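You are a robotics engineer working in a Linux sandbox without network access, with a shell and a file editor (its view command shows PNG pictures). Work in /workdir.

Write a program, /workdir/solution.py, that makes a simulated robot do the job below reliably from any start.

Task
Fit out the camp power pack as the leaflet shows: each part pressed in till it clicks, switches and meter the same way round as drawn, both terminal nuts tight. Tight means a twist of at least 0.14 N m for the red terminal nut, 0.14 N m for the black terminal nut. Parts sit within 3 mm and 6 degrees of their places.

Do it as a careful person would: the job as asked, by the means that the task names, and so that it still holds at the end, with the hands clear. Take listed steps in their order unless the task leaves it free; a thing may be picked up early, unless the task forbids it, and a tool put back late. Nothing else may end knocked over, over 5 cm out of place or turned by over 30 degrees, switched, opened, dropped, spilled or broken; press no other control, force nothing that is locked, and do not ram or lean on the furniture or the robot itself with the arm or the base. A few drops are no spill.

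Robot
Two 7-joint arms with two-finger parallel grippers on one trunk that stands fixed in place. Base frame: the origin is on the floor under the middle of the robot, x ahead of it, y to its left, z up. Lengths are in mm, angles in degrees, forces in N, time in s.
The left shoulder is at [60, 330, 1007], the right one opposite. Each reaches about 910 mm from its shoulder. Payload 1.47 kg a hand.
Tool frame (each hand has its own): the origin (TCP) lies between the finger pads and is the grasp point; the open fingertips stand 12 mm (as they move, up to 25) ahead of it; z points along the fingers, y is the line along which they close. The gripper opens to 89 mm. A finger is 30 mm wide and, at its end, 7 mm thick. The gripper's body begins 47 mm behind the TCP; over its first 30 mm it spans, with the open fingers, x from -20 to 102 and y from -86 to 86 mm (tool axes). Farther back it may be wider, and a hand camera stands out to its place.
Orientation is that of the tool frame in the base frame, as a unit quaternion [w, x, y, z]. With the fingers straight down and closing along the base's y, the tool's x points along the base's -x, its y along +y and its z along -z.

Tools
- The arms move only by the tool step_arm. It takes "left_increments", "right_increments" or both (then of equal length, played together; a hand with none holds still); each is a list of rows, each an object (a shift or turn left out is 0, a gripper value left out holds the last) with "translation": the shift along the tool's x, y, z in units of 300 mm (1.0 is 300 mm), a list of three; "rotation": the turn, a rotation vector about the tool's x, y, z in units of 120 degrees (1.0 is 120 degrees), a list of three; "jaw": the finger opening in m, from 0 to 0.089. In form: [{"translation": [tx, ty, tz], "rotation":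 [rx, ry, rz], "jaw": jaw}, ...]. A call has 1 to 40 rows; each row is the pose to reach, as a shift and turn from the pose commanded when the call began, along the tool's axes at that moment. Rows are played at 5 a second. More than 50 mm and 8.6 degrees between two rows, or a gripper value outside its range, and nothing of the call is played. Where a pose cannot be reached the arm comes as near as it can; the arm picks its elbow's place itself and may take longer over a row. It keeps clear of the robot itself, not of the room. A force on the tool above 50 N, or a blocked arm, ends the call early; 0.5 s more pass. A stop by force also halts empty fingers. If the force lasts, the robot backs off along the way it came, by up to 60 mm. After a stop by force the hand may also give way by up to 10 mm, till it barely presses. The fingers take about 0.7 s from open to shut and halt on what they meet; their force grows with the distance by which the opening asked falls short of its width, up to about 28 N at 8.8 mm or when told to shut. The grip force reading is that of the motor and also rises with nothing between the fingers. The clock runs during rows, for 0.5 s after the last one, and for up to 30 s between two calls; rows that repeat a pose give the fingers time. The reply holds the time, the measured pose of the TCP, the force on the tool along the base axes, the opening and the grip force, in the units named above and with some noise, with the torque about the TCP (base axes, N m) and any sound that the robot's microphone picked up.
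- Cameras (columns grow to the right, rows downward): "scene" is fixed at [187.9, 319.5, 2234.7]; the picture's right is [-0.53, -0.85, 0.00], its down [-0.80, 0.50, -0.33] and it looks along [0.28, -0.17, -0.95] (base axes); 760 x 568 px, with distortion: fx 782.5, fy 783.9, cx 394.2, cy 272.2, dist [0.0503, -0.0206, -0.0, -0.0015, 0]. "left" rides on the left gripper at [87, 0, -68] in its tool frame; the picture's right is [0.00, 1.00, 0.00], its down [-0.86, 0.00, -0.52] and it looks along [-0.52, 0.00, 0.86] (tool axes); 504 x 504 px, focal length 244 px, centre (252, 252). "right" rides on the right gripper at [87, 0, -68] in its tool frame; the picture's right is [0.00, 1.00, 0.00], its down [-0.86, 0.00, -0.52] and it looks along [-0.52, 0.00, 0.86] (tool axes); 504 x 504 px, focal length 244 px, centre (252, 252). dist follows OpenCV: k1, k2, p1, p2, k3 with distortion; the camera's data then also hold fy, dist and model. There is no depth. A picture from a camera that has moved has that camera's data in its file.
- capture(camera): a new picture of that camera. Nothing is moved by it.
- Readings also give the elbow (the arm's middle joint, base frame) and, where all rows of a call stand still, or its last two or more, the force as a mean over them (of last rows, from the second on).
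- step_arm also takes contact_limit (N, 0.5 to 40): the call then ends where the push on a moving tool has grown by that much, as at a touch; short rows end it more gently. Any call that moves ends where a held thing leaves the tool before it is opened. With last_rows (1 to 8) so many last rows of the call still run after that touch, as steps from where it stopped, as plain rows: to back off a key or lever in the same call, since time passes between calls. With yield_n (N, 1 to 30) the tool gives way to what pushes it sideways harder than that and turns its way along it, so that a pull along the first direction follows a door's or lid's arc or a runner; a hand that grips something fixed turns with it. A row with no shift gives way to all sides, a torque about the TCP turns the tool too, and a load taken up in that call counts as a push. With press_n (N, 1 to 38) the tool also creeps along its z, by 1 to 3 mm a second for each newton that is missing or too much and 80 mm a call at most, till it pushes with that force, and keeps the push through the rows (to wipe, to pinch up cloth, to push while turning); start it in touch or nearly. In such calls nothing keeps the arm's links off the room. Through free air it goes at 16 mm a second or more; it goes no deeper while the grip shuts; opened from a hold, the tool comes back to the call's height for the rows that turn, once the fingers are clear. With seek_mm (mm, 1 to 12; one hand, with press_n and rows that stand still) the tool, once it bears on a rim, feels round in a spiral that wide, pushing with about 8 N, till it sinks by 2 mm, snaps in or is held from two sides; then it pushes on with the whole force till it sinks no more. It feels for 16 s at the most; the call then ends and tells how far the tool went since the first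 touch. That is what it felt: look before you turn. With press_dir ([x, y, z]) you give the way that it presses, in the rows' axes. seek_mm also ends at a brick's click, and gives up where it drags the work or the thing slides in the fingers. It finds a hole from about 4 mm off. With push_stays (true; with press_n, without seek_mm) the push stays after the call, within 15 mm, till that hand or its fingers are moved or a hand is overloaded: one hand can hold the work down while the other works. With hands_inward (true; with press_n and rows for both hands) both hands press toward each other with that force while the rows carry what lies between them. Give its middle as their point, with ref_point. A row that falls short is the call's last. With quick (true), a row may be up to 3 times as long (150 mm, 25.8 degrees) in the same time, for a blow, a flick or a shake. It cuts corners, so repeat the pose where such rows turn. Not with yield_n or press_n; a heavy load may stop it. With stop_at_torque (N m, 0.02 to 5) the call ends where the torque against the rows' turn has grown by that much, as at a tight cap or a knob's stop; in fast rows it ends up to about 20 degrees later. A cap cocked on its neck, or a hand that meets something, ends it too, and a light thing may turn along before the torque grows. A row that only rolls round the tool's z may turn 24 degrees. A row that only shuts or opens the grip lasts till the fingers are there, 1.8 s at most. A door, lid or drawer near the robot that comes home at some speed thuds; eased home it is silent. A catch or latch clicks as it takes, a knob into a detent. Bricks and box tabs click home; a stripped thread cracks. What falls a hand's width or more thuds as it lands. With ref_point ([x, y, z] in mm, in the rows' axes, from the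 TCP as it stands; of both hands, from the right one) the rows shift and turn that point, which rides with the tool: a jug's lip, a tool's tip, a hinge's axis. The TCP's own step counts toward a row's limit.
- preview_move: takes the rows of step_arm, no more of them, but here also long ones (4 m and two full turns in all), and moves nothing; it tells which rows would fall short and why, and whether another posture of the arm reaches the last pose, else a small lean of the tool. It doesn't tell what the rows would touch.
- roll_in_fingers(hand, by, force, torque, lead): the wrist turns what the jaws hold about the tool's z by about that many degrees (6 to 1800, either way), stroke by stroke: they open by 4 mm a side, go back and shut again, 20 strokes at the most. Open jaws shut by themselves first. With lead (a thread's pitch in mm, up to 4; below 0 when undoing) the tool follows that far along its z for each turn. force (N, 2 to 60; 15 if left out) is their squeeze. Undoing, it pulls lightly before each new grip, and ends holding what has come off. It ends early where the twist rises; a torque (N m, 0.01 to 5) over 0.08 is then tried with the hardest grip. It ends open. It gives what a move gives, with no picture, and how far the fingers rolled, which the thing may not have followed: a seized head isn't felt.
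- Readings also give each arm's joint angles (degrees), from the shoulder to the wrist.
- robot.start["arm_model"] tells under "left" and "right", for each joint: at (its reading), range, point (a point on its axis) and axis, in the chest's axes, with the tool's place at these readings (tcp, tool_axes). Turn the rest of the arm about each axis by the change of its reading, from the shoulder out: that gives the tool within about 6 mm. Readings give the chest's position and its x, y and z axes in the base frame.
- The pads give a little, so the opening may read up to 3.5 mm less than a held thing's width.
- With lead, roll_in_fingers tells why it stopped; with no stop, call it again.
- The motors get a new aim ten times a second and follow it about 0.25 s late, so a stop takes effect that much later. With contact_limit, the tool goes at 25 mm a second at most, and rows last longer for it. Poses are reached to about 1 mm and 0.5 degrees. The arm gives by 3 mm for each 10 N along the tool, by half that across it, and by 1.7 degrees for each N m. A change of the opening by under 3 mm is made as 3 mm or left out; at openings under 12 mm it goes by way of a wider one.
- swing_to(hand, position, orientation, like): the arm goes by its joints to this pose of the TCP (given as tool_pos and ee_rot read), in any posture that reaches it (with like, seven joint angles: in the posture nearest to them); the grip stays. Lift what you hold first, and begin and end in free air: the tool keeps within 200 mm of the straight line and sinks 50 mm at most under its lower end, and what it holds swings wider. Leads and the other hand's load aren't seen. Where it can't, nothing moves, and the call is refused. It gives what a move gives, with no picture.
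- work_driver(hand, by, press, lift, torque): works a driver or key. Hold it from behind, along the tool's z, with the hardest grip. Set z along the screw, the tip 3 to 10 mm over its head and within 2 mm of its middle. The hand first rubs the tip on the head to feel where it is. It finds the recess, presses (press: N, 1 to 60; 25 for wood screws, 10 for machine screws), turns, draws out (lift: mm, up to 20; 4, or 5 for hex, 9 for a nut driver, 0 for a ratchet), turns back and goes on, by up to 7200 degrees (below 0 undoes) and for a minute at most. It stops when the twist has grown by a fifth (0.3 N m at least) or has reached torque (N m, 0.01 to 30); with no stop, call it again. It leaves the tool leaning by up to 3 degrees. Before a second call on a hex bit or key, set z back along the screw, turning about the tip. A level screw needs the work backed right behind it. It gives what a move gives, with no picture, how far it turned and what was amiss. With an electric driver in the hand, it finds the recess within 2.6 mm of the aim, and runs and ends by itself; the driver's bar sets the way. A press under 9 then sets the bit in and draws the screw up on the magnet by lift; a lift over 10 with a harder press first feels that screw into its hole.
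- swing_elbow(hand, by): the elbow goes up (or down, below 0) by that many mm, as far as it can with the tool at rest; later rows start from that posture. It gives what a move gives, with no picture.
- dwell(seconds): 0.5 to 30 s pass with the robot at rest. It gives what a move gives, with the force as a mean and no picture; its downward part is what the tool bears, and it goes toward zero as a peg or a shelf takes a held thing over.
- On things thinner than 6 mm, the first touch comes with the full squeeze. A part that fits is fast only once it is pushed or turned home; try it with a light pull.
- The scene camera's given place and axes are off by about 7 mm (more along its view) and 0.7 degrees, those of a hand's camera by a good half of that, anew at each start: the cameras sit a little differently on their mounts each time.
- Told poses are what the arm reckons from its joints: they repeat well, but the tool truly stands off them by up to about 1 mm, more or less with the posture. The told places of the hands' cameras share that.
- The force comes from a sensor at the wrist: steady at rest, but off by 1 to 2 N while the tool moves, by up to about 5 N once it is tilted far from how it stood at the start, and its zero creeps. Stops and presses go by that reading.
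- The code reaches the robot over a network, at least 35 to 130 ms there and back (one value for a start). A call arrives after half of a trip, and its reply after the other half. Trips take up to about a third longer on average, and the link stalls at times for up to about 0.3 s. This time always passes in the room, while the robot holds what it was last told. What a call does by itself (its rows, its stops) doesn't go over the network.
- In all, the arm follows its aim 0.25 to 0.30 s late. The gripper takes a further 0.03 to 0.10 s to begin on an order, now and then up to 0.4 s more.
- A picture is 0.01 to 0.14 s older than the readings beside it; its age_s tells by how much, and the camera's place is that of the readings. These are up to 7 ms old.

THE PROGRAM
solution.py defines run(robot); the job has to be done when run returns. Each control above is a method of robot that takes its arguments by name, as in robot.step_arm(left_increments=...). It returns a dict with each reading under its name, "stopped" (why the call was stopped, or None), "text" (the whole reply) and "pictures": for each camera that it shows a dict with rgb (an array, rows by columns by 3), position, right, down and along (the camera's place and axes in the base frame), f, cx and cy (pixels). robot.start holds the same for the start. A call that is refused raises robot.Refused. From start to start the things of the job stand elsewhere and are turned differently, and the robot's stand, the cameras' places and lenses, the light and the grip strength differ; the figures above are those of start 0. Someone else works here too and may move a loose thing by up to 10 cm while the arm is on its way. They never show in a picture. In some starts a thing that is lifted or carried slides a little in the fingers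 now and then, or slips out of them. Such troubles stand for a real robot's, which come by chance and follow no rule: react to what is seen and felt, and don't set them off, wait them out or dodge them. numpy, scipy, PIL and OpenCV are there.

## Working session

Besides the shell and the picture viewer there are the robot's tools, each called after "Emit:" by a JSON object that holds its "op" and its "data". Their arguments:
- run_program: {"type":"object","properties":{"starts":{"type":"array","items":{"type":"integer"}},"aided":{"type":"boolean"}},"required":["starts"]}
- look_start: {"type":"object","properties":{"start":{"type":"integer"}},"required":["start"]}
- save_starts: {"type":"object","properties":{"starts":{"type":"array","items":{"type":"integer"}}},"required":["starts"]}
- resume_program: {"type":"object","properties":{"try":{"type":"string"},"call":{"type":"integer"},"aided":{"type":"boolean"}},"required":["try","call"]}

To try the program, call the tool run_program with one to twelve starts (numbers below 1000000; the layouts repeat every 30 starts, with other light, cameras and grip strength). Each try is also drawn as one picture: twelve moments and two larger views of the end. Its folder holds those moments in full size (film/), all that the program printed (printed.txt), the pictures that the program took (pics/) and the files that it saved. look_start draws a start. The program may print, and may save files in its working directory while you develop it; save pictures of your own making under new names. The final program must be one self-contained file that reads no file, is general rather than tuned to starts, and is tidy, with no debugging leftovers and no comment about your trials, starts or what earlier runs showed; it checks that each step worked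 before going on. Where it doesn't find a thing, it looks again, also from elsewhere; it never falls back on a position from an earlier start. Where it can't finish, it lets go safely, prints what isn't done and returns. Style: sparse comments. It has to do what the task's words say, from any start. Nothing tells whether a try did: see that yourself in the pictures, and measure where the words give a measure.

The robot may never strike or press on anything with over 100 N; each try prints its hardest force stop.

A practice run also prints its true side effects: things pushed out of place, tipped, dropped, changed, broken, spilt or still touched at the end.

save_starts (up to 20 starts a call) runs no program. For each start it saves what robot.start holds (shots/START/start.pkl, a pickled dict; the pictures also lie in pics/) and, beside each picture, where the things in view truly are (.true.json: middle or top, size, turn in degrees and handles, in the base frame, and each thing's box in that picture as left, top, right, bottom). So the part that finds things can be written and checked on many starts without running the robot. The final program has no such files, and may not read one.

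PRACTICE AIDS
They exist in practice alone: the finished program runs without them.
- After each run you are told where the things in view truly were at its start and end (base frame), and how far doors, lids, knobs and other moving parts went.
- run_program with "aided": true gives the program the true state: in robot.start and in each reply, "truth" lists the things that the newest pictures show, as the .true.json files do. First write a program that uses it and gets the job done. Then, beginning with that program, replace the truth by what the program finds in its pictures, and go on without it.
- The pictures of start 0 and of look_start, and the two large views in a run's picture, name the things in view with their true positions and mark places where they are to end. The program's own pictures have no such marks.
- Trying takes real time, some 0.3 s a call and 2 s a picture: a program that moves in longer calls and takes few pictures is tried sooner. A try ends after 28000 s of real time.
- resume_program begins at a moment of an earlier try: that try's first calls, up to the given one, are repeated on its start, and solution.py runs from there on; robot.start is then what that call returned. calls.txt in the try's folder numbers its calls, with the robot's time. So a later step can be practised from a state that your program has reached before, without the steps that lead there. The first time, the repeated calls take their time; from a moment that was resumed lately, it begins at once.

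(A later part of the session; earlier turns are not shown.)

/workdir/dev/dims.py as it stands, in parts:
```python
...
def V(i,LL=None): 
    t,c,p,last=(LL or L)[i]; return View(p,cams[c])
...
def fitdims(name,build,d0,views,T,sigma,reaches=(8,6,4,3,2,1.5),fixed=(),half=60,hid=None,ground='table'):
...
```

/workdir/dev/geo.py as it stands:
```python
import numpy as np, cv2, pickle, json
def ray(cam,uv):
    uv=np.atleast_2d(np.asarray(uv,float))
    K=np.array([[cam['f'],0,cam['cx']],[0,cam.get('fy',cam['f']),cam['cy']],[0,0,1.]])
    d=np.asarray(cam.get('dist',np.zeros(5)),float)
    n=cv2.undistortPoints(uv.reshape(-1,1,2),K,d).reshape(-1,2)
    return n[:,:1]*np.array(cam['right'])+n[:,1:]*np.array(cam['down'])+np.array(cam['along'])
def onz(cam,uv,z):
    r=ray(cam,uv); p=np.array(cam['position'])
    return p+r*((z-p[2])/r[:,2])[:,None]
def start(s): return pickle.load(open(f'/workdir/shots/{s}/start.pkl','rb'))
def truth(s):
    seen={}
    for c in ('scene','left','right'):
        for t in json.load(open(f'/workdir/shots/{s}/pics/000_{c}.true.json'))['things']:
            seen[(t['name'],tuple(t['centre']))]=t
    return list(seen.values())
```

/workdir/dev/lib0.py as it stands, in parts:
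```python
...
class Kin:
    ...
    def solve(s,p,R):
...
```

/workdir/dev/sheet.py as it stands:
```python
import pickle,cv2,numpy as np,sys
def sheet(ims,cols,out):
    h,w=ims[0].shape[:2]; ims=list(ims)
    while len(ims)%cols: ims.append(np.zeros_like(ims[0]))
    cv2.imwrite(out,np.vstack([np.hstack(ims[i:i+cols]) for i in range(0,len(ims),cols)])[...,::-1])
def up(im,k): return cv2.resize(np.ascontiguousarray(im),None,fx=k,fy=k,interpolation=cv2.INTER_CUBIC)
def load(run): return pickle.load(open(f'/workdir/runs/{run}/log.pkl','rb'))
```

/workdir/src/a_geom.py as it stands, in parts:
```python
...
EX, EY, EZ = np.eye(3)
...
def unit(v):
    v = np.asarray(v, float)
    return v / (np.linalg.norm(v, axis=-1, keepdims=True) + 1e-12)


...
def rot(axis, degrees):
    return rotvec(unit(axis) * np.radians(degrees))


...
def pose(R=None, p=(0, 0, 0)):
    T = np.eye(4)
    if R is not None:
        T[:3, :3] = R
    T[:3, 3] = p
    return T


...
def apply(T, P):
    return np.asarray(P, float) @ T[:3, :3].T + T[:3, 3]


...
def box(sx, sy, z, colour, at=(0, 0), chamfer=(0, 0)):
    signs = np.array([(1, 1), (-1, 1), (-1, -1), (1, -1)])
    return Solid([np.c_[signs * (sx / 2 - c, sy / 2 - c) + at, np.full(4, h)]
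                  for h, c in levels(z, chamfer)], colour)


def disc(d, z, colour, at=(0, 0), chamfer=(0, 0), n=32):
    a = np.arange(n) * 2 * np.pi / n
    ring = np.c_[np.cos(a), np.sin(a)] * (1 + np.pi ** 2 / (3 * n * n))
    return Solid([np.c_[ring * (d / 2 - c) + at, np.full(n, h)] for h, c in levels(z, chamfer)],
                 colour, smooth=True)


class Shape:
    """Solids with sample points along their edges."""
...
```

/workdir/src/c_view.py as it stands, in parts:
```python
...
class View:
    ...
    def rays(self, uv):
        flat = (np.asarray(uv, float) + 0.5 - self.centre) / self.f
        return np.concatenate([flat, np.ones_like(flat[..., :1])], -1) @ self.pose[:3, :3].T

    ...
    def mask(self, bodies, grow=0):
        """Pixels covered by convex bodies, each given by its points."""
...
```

```bash
cd /workdir; cat dev/packmeas2.py; cat runs/006_start1/calls.txt | head -20; ls runs/006_start1
```

```text
from sheet import *
from scipy.spatial.transform import Rotation as Rot
from scipy.optimize import least_squares
from scipy.ndimage import map_coordinates, gaussian_filter
L=load('006_start1')[:20]
F=[]
for u in(-146,-90.5,-35.5,19.5): F.append(['c',u+3.5,74.5,31.5,31.5])
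for u in(-146.3,-96.5,-46.7,3): F.append(['r',u+3.5,6,20.5,29])
for u in(63,123): F.append(['r',u+3.5,6,25,25])
for u in(-146.8,-112.5,-78.3,-44,-10,24): F.append(['r',u+4,-68.5,10.5,32.5])
F.append(['c',126.5,-68.5,15.8,15.8])
for u in(-146.8,-97,-47.3,2.6): F.append(['r',u+3.5,-17,24.5,5.5])
for u in(-159.5,-125,-90.7,-56.5,-22,12): F.append(['r',u+4,-104.5,6.5,7.5])
for u in(-170,170):
    for v in(-104,103): F.append(['c',u,v,6.5,6.5])
F.append(['r',0,0,350,219])
kinds=[f[0] for f in F]; G=np.array([f[1:] for f in F],float)
def outline(k,n=24):
    if k=='c':
        a=np.arange(n)*2*np.pi/n; return np.c_[np.cos(a),np.sin(a)]*.5,np.c_[np.cos(a),np.sin(a)]
    t=np.linspace(-.3,.3,n//4); o=np.ones_like(t)*.5
    return np.vstack([np.c_[o,t],np.c_[-o,t],np.c_[t,o],np.c_[t,-o]]),np.repeat([[1,0],[-1,0],[0,1],[0,-1]],n//4,0)
U=[];N=[];I=[]
for i,k in enumerate(kinds):
    u,n=outline(k,80 if i==len(kinds)-1 else 24);U.append(u);N.append(n);I+=[i]*len(u)
U=np.vstack(U);N=np.vstack(N).astype(float);I=np.array(I)
def world(x,G,U,I):
    p=G[I,:2]+U*G[I,2:]; c,s=np.cos(x[3]),np.sin(x[3])
    a=c*p[:,0]-s*p[:,1]; b=s*p[:,0]+c*p[:,1]
    return np.c_[x[0]+b,x[1]-a,np.full(len(p),x[2])]
def proj(k,P,x,dv=None):
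    pic=L[k][2]; o=x[4:10] if L[k][1]=='left' else x[10:16]
    R=np.column_stack([pic['right'],pic['down'],pic['along']]); u,_,vt=np.linalg.svd(R);R=u@vt
    pos=pic['position']+R@o[:3]+(0 if dv is None else dv); R=R@Rot.from_rotvec(o[3:]).as_matrix()
    d=(P-pos)@R; return d[:,:2]/d[:,2:]*pic['f']+252,d[:,2]
x,G=pickle.load(open('/tmp/cal1.pkl','rb')); G*=.922; x[2]=828; G[21:27,0]=-141.5+31*np.arange(6);G[21:27,1:]=[-95.8,6,7];G[17:21,2:]=[22.3,5]
DV=np.zeros((20,3))
def measure(rad,ks):
    out=[]
    for k in ks:
        im=gaussian_filter(L[k][2]['rgb'].astype(float),(.6,.6,0))
        P=world(x,G,U,I); p,z=proj(k,P,x,DV[k]); T=np.c_[-N[:,1],N[:,0]]
        q,_=proj(k,world(x,G,U+T*.1/G[I,2:],I),x,DV[k]); t=q-p; t/=np.linalg.norm(t,axis=1)[:,None]; n=np.c_[t[:,1],-t[:,0]]
        qo,_=proj(k,world(x,G,U+N*.1/G[I,2:],I),x,DV[k]); n*=np.sign(((qo-p)*n).sum(1))[:,None]
        s=np.arange(-rad-.5,rad+.6,.25); S=p[:,None]+n[:,None]*s[None,:,None]-.5
        v=np.stack([map_coordinates(im[...,c],[S[...,1],S[...,0]],order=3,mode='nearest') for c in range(3)],-1)
        g=v[:,4:]-v[:,:-4]; sc=s[2:-2]; lum=g.mean(-1)
        m=np.where((I<17)[:,None],lum*1.7,np.linalg.norm(g,axis=-1))
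        j=m.argmax(1); ok=(j>0)&(j<len(sc)-1)&(m.max(1)>15)&(z>20)&(p>4).all(1)&(p<500).all(1)
        j=np.clip(j,1,len(sc)-2); r=np.arange(len(j)); a,b,c=m[r,j-1],m[r,j],m[r,j+1]
        off=sc[j]+.25*.5*(a-c)/np.minimum(a-2*b+c,-1e-6)
        ok&=~((p[:,1]>295)&(np.abs(p[:,0]-252)>80))&(p[:,1]<470)
        out.append((k,np.where(ok)[0],(p+n*off[:,None])[ok],n[ok]))
    return out
def fit(M,free,sig):
    global x,G,DV
    def unpack(v): return v[:16],(v[78:].reshape(-1,4) if free else G),v[16:76].reshape(20,3),v[76:78]
    def res(v):
        xx,GG,dv,bias=unpack(v); P=world(xx,GG,U,I); r=[]
        for k,i,q,n in M: r.append((((proj(k,P[i],xx,dv[k])[0]-q)*n).sum(1)))
        r=np.concatenate(r); r=r/np.sqrt(np.sqrt(1+(r/sig)**2))/.5
        pr=[dv.ravel()/.1,xx[[4,5,6,10,11,12]]/4,xx[[7,8,9,13,14,15]]/.01,bias]
        if free: pr+=[GG[-1,:2]*100,[(GG[0,1]-GG[3,1]+GG[4,1]-GG[9,1])*100],(GG-G).ravel()*.01]
        return np.concatenate([r]+pr)
    v=np.r_[x,DV.ravel(),0,0,G.ravel() if free else []]
    s=least_squares(res,v,x_scale='jac',max_nfev=20); x,G,DV,_=unpack(s.x); print(len(s.fun),np.median(np.abs(s.fun))/2,np.round(x,3))
np.set_printoptions(suppress=True,linewidth=170)
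for rad in(6,4): fit(measure(rad,[0,1,2,10,11,12]),False,1)
for rad in(6,4): fit(measure(rad,range(20)),False,1)
for rad in(4,2,1.5): fit(measure(rad,range(20)),True,.3)
print(np.round(G,2)); print(np.round(DV,2))
pickle.dump((x,G),open('/tmp/cal2.pkl','wb'))
1 3.2 s swing_to
2 3.9 s step_arm
3 9.0 s swing_to
4 10.0 s step_arm
5 10.1 s capture
6 10.8 s step_arm
7 12.9 s swing_to
8 13.9 s step_arm
9 14.0 s capture
10 14.8 s step_arm
11 19.6 s swing_to
12 20.6 s step_arm
13 20.6 s capture
14 21.4 s step_arm
15 24.4 s swing_to
16 25.4 s step_arm
17 25.4 s capture
18 26.2 s step_arm
19 27.8 s swing_to
20 28.8 s step_arm
calls.txt
film
film.png
log.pkl
pics
printed.txt
solution.py
```

```bash
cd /workdir/dev; python -c "
from sheet import *
L=load('005_start1')
print([(i,l[0]) for i,l in enumerate(L)])
ims=[up(l[2]['rgb'][::-1,::-1],1.5) for l in L if l[0]=='leaf']
sheet(ims[:4],2,'/tmp/a.png')
L=load('006_start1')
sheet([L[i][2]['rgb'][::-1,::-1] for i in (0,1,3,11,46,47,48,49,32,33,35,50)],4,'/tmp/b.png')
"
```

```text
[(0, 'leaf'), (1, 'leaf'), (2, 'leaf'), (3, 'leaf'), (4, 'leaf'), (5, 'leaf'), (6, 'leaf'), (7, 'leaf'), (8, 'leaf'), (9, 'leaf'), (10, 'leaf'), (11, 'leaf'), (12, 'grip'), (13, 'grip'), (14, 'grip'), (15, 'grip'), (16, 'grip'), (17, 'grip'), (18, 'grip'), (19, 'grip'), (20, 'grip'), (21, 'grip'), (22, 'grip'), (23, 'grip'), (24, 'grip'), (25, 'grip')]
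```

View /tmp/a.png

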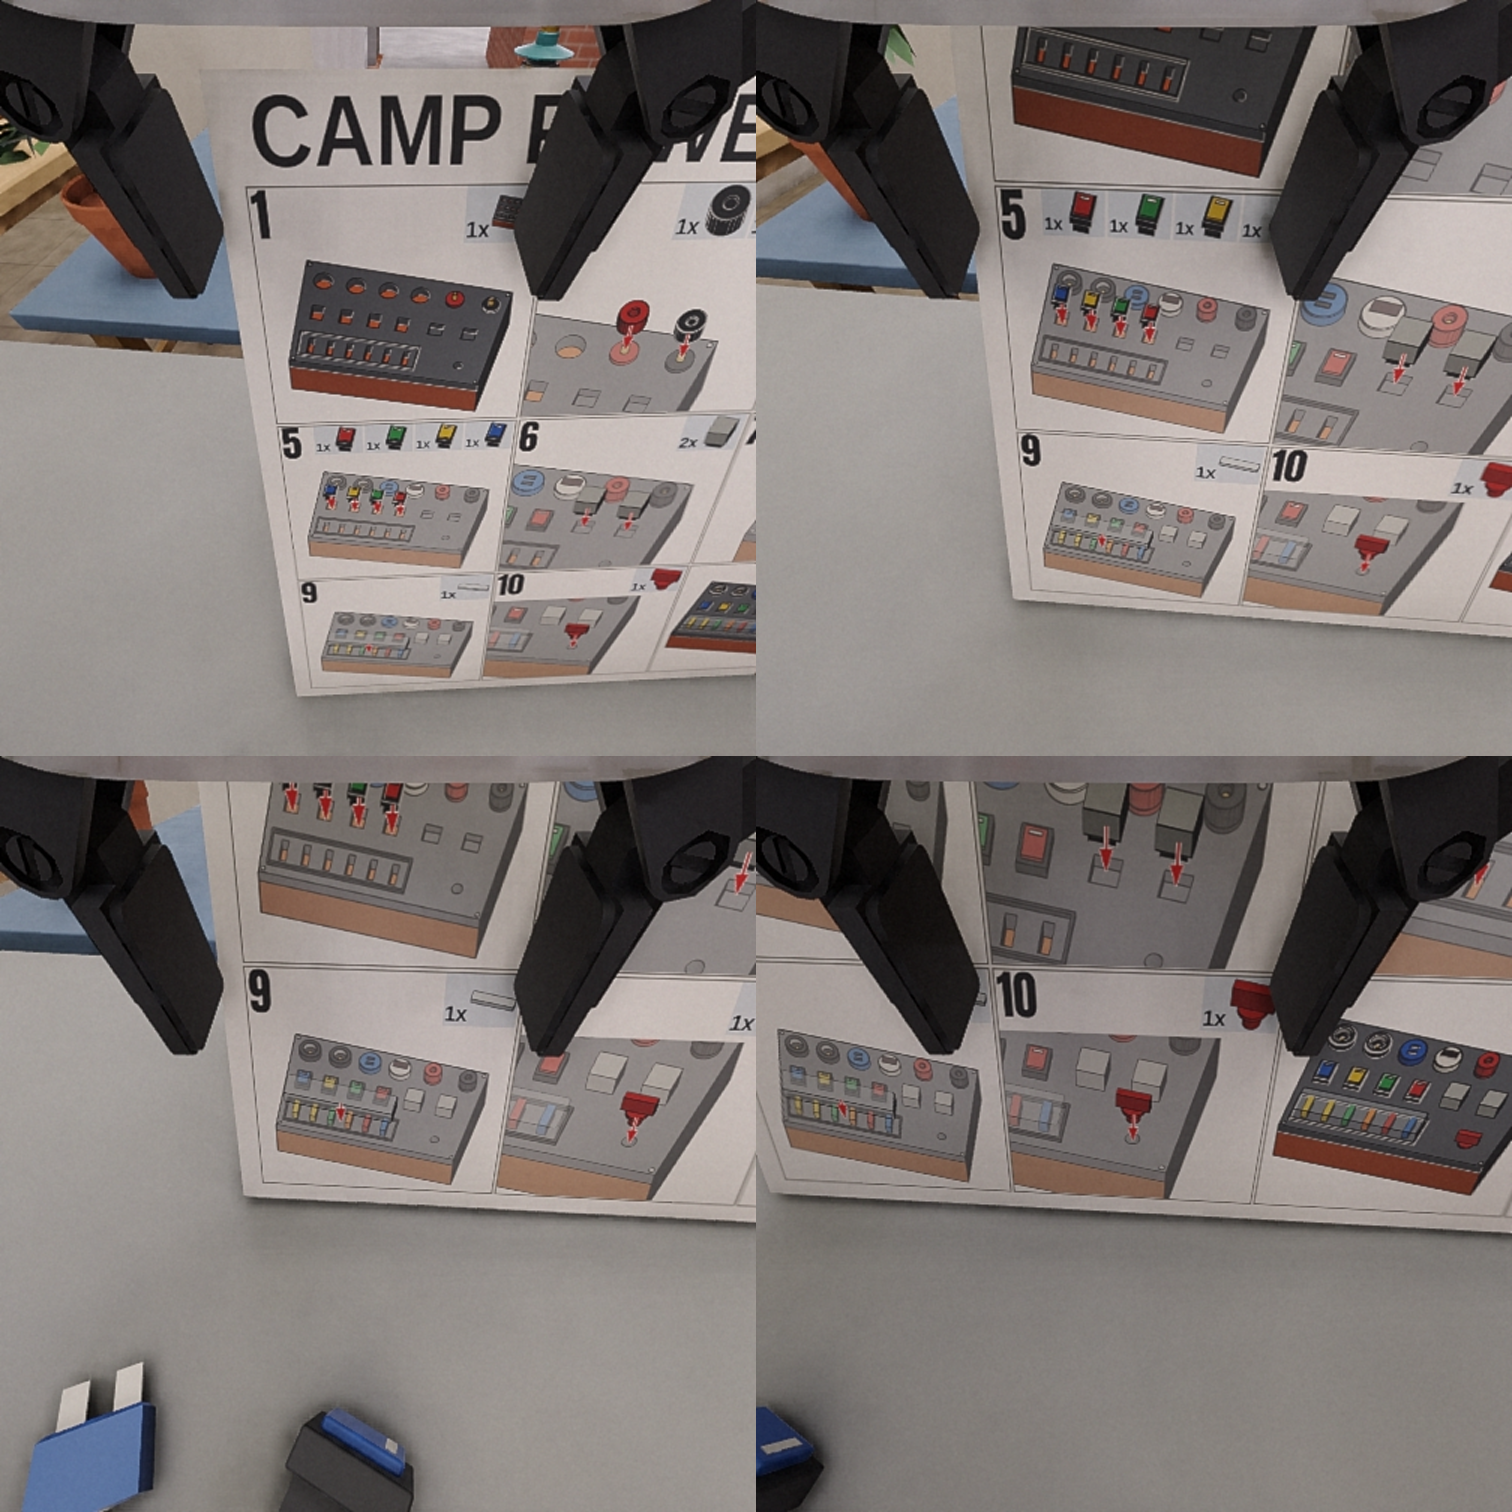

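View /tmp/b.png

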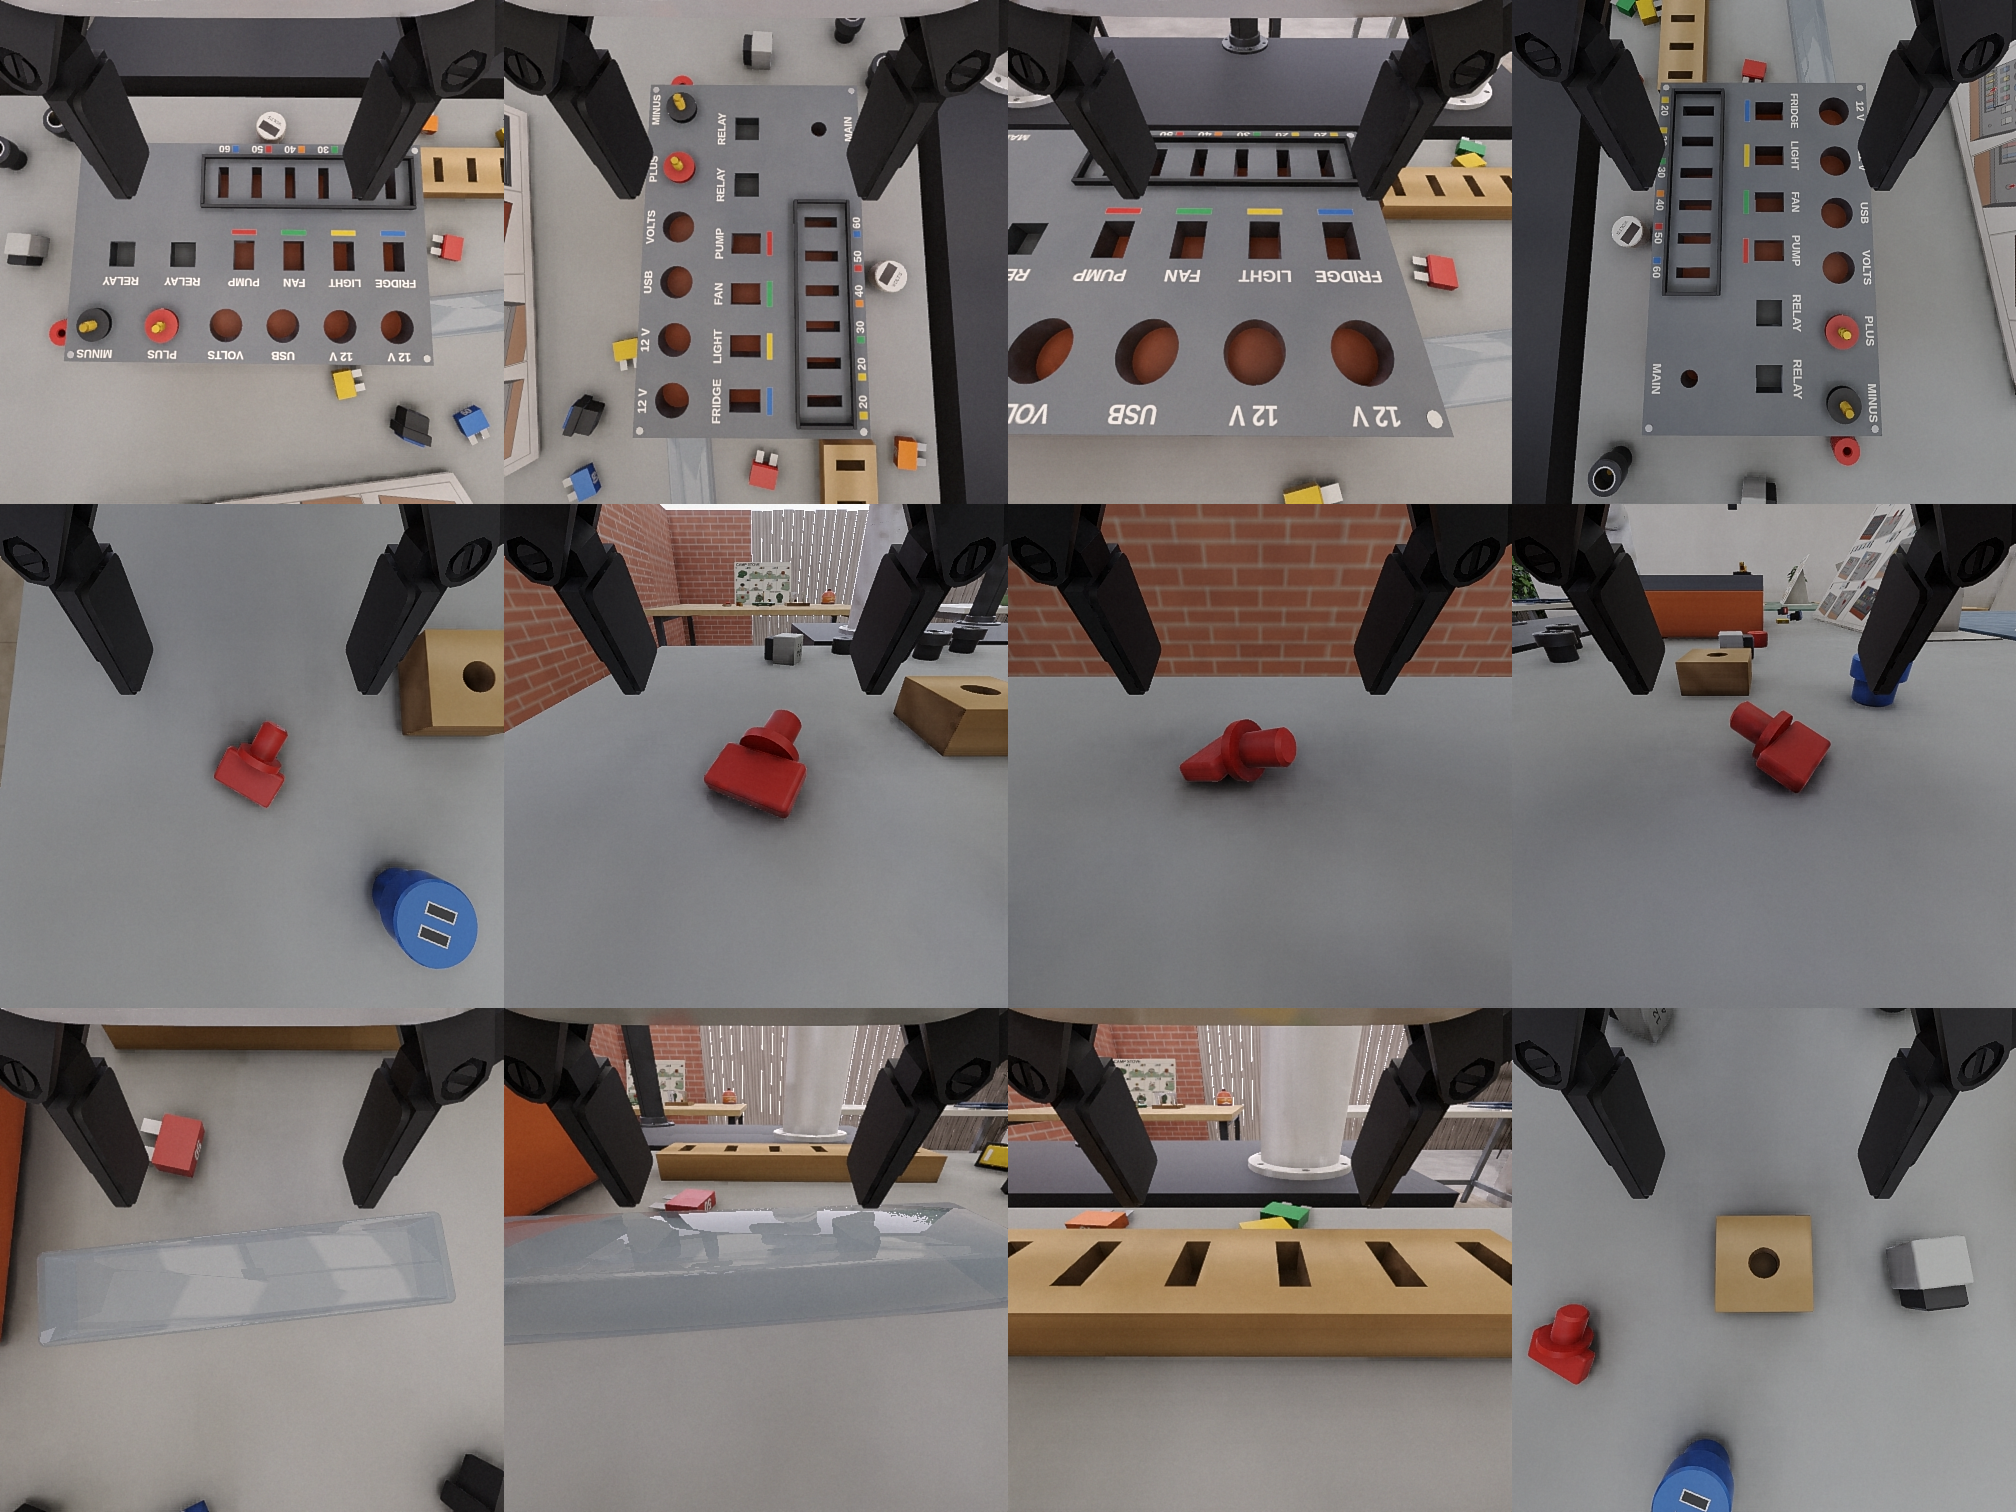

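```bash
cd /workdir/dev; ls /tmp/*.pkl; cp /tmp/cal2.pkl /workdir/dev/cal2.pkl; python dims2.py; python - <<'E'
from geo import *
s=start(0); print(s.keys()); print(s['arm_model']['left']); print(s['text'][:1500])
for i in range(0,30,3):
    s=start(i); print(i,s['left_tool_pos'],s['right_tool_pos'],s['left_ee_rot'],s['chest position'],s['chest axes'])
E
```

```text
/tmp/cal1.pkl
/tmp/cal2.pkl
block {'a': 50.27, 'b': 50.11, 'h': 23.91, 'd': 16.25} mid [ 469.8 -444.9  751.7] zmin 739.63 R [[1.0, 0.001, 0.002], [-0.001, 1.0, 0.002], [-0.002, -0.002, 1.0]] [0.44, 0.88]
rack {'a': 239.64, 'b': 55.55, 'h': 21.64, 's1': 10.81, 's2': 30.71, 'p': 39.79} mid [299.1 274.9 751.5] zmin 740.43 R [[0.001, -1.0, -0.002], [1.0, 0.001, -0.001], [0.001, -0.002, 1.0]] [0.79, 0.7, 0.52, 0.49, 0.0]
cover {'a': 192.93, 'b': 38.98, 'h': 20.67} mid [463.6 235.1 750.2] zmin 739.68 R [[0.108, -0.994, 0.001], [0.994, 0.108, -0.002], [0.001, 0.001, 1.0]] [0.5, 0.2, 0.3]
rim {'x0': -150.43, 'x1': 44.95, 'y0': -87.4, 'y1': -37.01, 't': 2.98, 'h': 4.26} mid [342.3   2.7 827.5] zmin 825.29 R [[0.001, -1.0, -0.0], [1.0, 0.001, 0.001], [-0.001, -0.0, 1.0]] [0.65, 0.7, 0.76, 0.59, 0.9, 0.8, 0.61, 0.78, 0.74, 0.69]
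studs {'x0': 75.08, 'x1': 134.16, 'd': 28.13, 'h': 4.79, 'ds': 8.0, 'hs': 16.87} mid [ 472.7 -154.5  833.6] zmin 825.14 R [[0.001, -1.0, -0.0], [1.0, 0.001, -0.0], [0.0, -0.0, 1.0]] [0.56, 0.64, 0.64, 0.42, 0.58, 0.4, 0.77, 0.52]
30.0
30.0
88.7
88.7
dict_keys(['stopped', 'text', 'time_s', 'left_tool_pos', 'left_ee_rot', 'left_ft_force', 'left_wrist_torque', 'left_opening', 'left_gripper_force', 'left_joint angles', 'left_elbow', 'right_tool_pos', 'right_ee_rot', 'right_ft_force', 'right_wrist_torque', 'right_opening', 'right_gripper_force', 'right_joint angles', 'right_elbow', 'chest position', 'chest axes', 'pictures', 'arm_model'])
{'at': [38.58, -16.72, -14.74, 125.48, -4.51, 70.79, -153.93], 'range': [[-175.0, 175.0], [-116.0, 118.0], [-175.0, 175.0], [-3.0, 181.0], [-175.0, 175.0], [-95.0, 178.0], [-175.0, 175.0]], 'point': [[60.0, 330.0, 0.0], [60.0, 330.0, 0.0], [-5.9, 382.6, 280.6], [40.5, 362.7, 295.2], [356.9, 215.7, 255.4], [356.9, 215.7, 255.4], [425.2, 182.6, 158.4]], 'axis': [[0.0, 0.0, -1.0], [0.6236, 0.7817, 0.0], [0.2248, -0.1794, -0.9577], [0.4126, 0.908, -0.0732], [-0.8494, 0.4125, 0.3293], [0.4372, 0.8994, 0.001], [-0.0001, -0.0011, 1.0]], 'slides': [False, False, False, False, False, False, False], 'tcp': [425.3, 182.7, 8.6], 'tool_axes': [[-1.0, -0.0026, -0.0001], [-0.0026, 1.0, 0.0011], [0.0001, 0.0011, -1.0]]}
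time_s: 0.0
left_tool_pos: [425.2, 182.6, 1015.6]
left_ee_rot: [0.0, -0.001, 1.0, 0.001]
left_ft_force: [0.0, 0.0, -0.1]
left_wrist_torque: [-0.01, 0.01, 0.0]
left_opening: 88.8
left_gripper_force: 0.1
left_joint angles: [38.6, -16.7, -14.7, 125.5, -4.5, 70.8, -153.9]
left_elbow: [39.8, 363.1, 1302.0]
right_tool_pos: [365.0, -143.0, 1111.6]
right_ee_rot: [0.001, 0.001, 1.0, 0.0]
right_ft_force: [0.1, -0.1, 0.2]
right_wrist_torque: [0.02, 0.01, 0.0]
right_opening: 88.8
right_gripper_force: 0.2
right_joint angles: [57.3, -24.5, -19.6, 115.3, -8.0, 87.8, -140.2]
right_elbow: [34.1, -404.1, 1294.1]
chest position: [-0.1, 0.3, 1007.2]
chest axes: [[1.0, 0.0, 0.0], [0.0, 1.0, 0.0], [0.0, 0.0, 1.0]]
0 [425.2, 182.6, 1015.6] [365.0, -143.0, 1111.6] [0.0, -0.001, 1.0, 0.001] [-0.1, 0.3, 1007.2] [[1.0, 0.0, 0.0], [0.0, 1.0, 0.0], [0.0, 0.0, 1.0]]
3 [353.5, 168.4, 1119.1] [380.8, -91.4, 1088.7] [0.0, 0.0, 1.0, 0.0] [-0.0, 0.2, 1007.1] [[1.0, 0.0, 0.0], [0.0, 1.0, 0.0], [0.0, 0.0, 1.0]]
6 [430.1, 170.9, 1042.1] [444.6, -127.8, 1028.9] [0.0, 0.001, 1.0, -0.001] [-0.1, -0.1, 1006.9] [[1.0, 0.0, 0.0], [0.0, 1.0, 0.0], [0.0, 0.0, 1.0]]
9 [429.8, 171.8, 1041.4] [361.4, -151.3, 1087.9] [0.0, 0.0, 1.0, 0.0] [0.0, -0.1, 1007.1] [[1.0, 0.0, 0.0], [0.0, 1.0, 0.0], [0.0, 0.0, 1.0]]
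12 [405.2, 347.9, 1034.7] [384.5, -74.0, 1113.1] [0.001, 0.001, 1.0, 0.0] [-0.0, 0.1, 1006.9] [[1.0, 0.0, 0.0], [0.0, 1.0, 0.0], [0.0, 0.0, 1.0]]
15 [416.0, 203.4, 1017.5] [441.0, -138.9, 1033.6] [0.001, 0.0, 1.0, 0.001] [0.1, -0.0, 1007.2] [[1.0, 0.0, 0.0], [0.0, 1.0, 0.0], [0.0, 0.0, 1.0]]
18 [386.6, 254.8, 1053.2] [430.7, -170.4, 1051.5] [0.0, 0.0, 1.0, 0.0] [-0.2, 0.1, 1007.0] [[1.0, 0.0, 0.0], [0.0, 1.0, 0.0], [0.0, 0.0, 1.0]]
21 [364.0, 286.2, 1098.5] [497.4, -100.3, 1026.6] [0.0, 0.0, 1.0, 0.0] [-0.1, -0.1, 1007.0] [[1.0, 0.0, 0.0], [0.0, 1.0, 0.0], [0.0, 0.0, 1.0]]
24 [384.3, 257.2, 1061.5] [475.1, -121.9, 1022.1] [0.001, 0.0, 1.0, 0.001] [0.0, 0.0, 1006.8] [[1.0, 0.0, 0.0], [0.0, 1.0, 0.0], [0.0, 0.0, 1.0]]
27 [390.0, 249.2, 1097.8] [377.3, -104.9, 1097.1] [0.0, 0.0, 1.0, 0.0] [-0.2, 0.1, 1006.9] [[1.0, 0.0, 0.0], [0.0, 1.0, 0.0], [0.0, 0.0, 1.0]]
```

View /tmp/b.png

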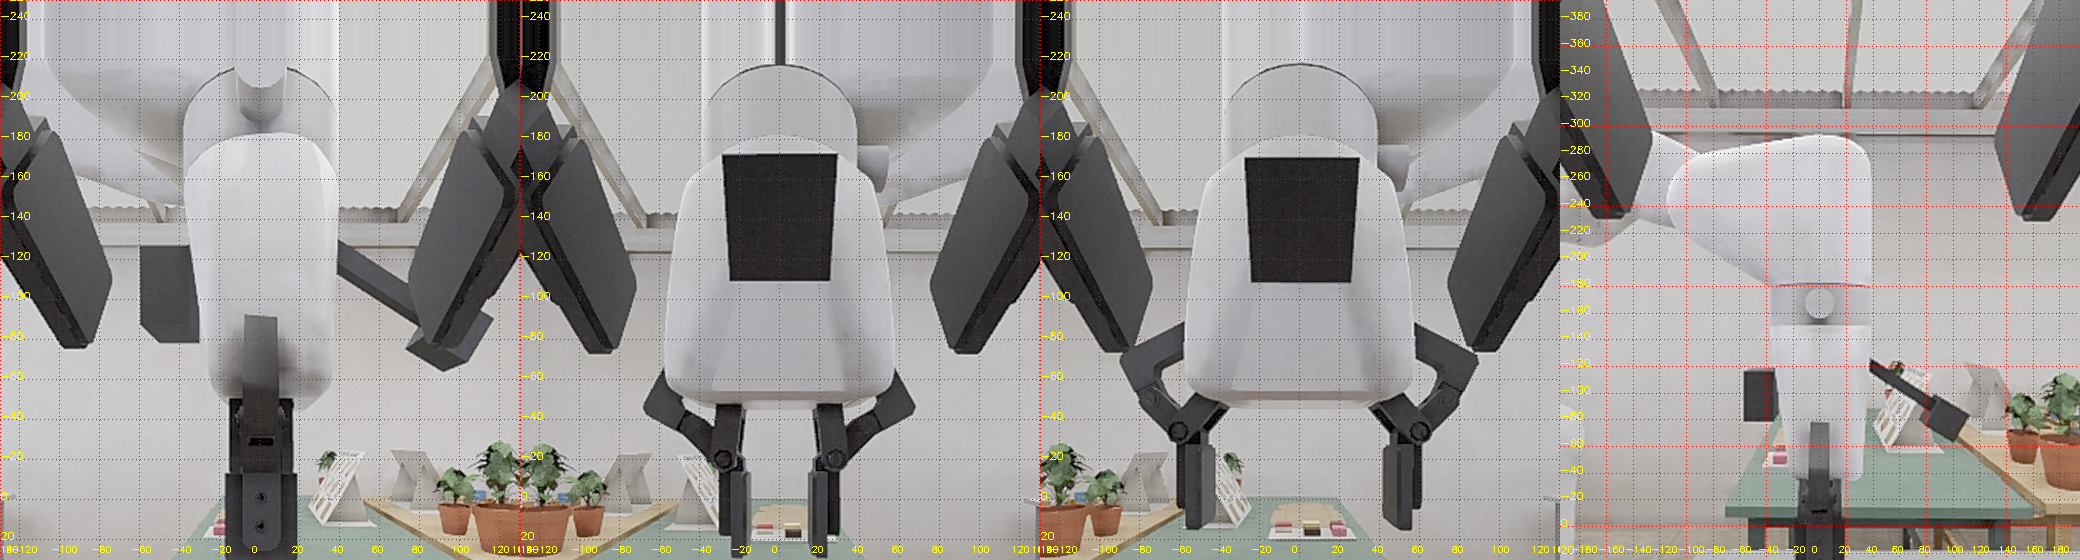

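```bash
cd /workdir/dev; sed -i "s#/tmp/cal2.pkl#/workdir/dev/cal2.pkl#" dims.py; cat > dims3.py <<'E'
from dims import *
# triangulate the red blob
vs=[V(i) for i in (46,47,48,49)]
A=np.zeros((3,3));b=np.zeros(3)
for v in vs:
    im=v.image; m=(im[...,0]>1.9*im[...,1]); m[:200]=0; m[330:]=0; m[:,:150]=0; m[:,350:]=0
    ys,xs=np.nonzero(m); d=unit(v.rays([xs.mean(),ys.mean()])); M=np.eye(3)-np.outer(d,d); A+=M; b+=M@v.eye
c=np.linalg.solve(A,b); print(c)
key=lambda d1,h1,d2,h2,w,t,h3,c:[disc(d1,(0,h1),'red',chamfer=(1.2,0)),disc(d2,(h1,h2),'red'),box(w,t,(h2,h3),'red',chamfer=(c,c))]
d0=dict(d1=14,h1=17,d2=24,h2=21,w=32,t=8,h3=39,c=1)
sh=Shape(key(**d0)); best=[]
for yaw in range(0,360,10):
  for tilt in (105,115):
    R=rot(EZ,yaw)@rot(EX,tilt); T=pose(R,c-R@[0,0,22]); s=0
    for v in vs:
        m=v.mask([apply(T,q.points) for q in sh.solids]); r=v.image[...,0]>1.9*v.image[...,1]; r[:200]=0
        s+=(m&r).sum()/(m|r).sum()
    best.append((s,yaw,tilt,T))
best.sort(key=lambda b:-b[0]); print([b[:3] for b in best[:3]])
out=fitdims('key',key,d0,[46,47,48,49],best[0][3],[3,3,3,10,10,10],half=80,hid=False)
sheet(out,4,'/tmp/a.png')
E
python dims3.py
```

```text
[ 513.18351513 -555.33148622  748.88782686]
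[(np.float64(3.01917718579918), 60, 115), (np.float64(2.9301987055859677), 60, 105), (np.float64(2.822839348084044), 50, 115)]
key {'d1': 13.59, 'h1': 16.92, 'd2': 23.78, 'h2': 21.03, 'w': 32.92, 't': 6.77, 'h3': 40.75, 'c': 0.64} mid [ 511.1 -553.6  751.6] zmin 740.29 R [[0.491, 0.871, 0.004], [0.32, -0.184, 0.929], [0.811, -0.455, -0.369]] [0.63, 0.61, 0.68, 0.57]
```

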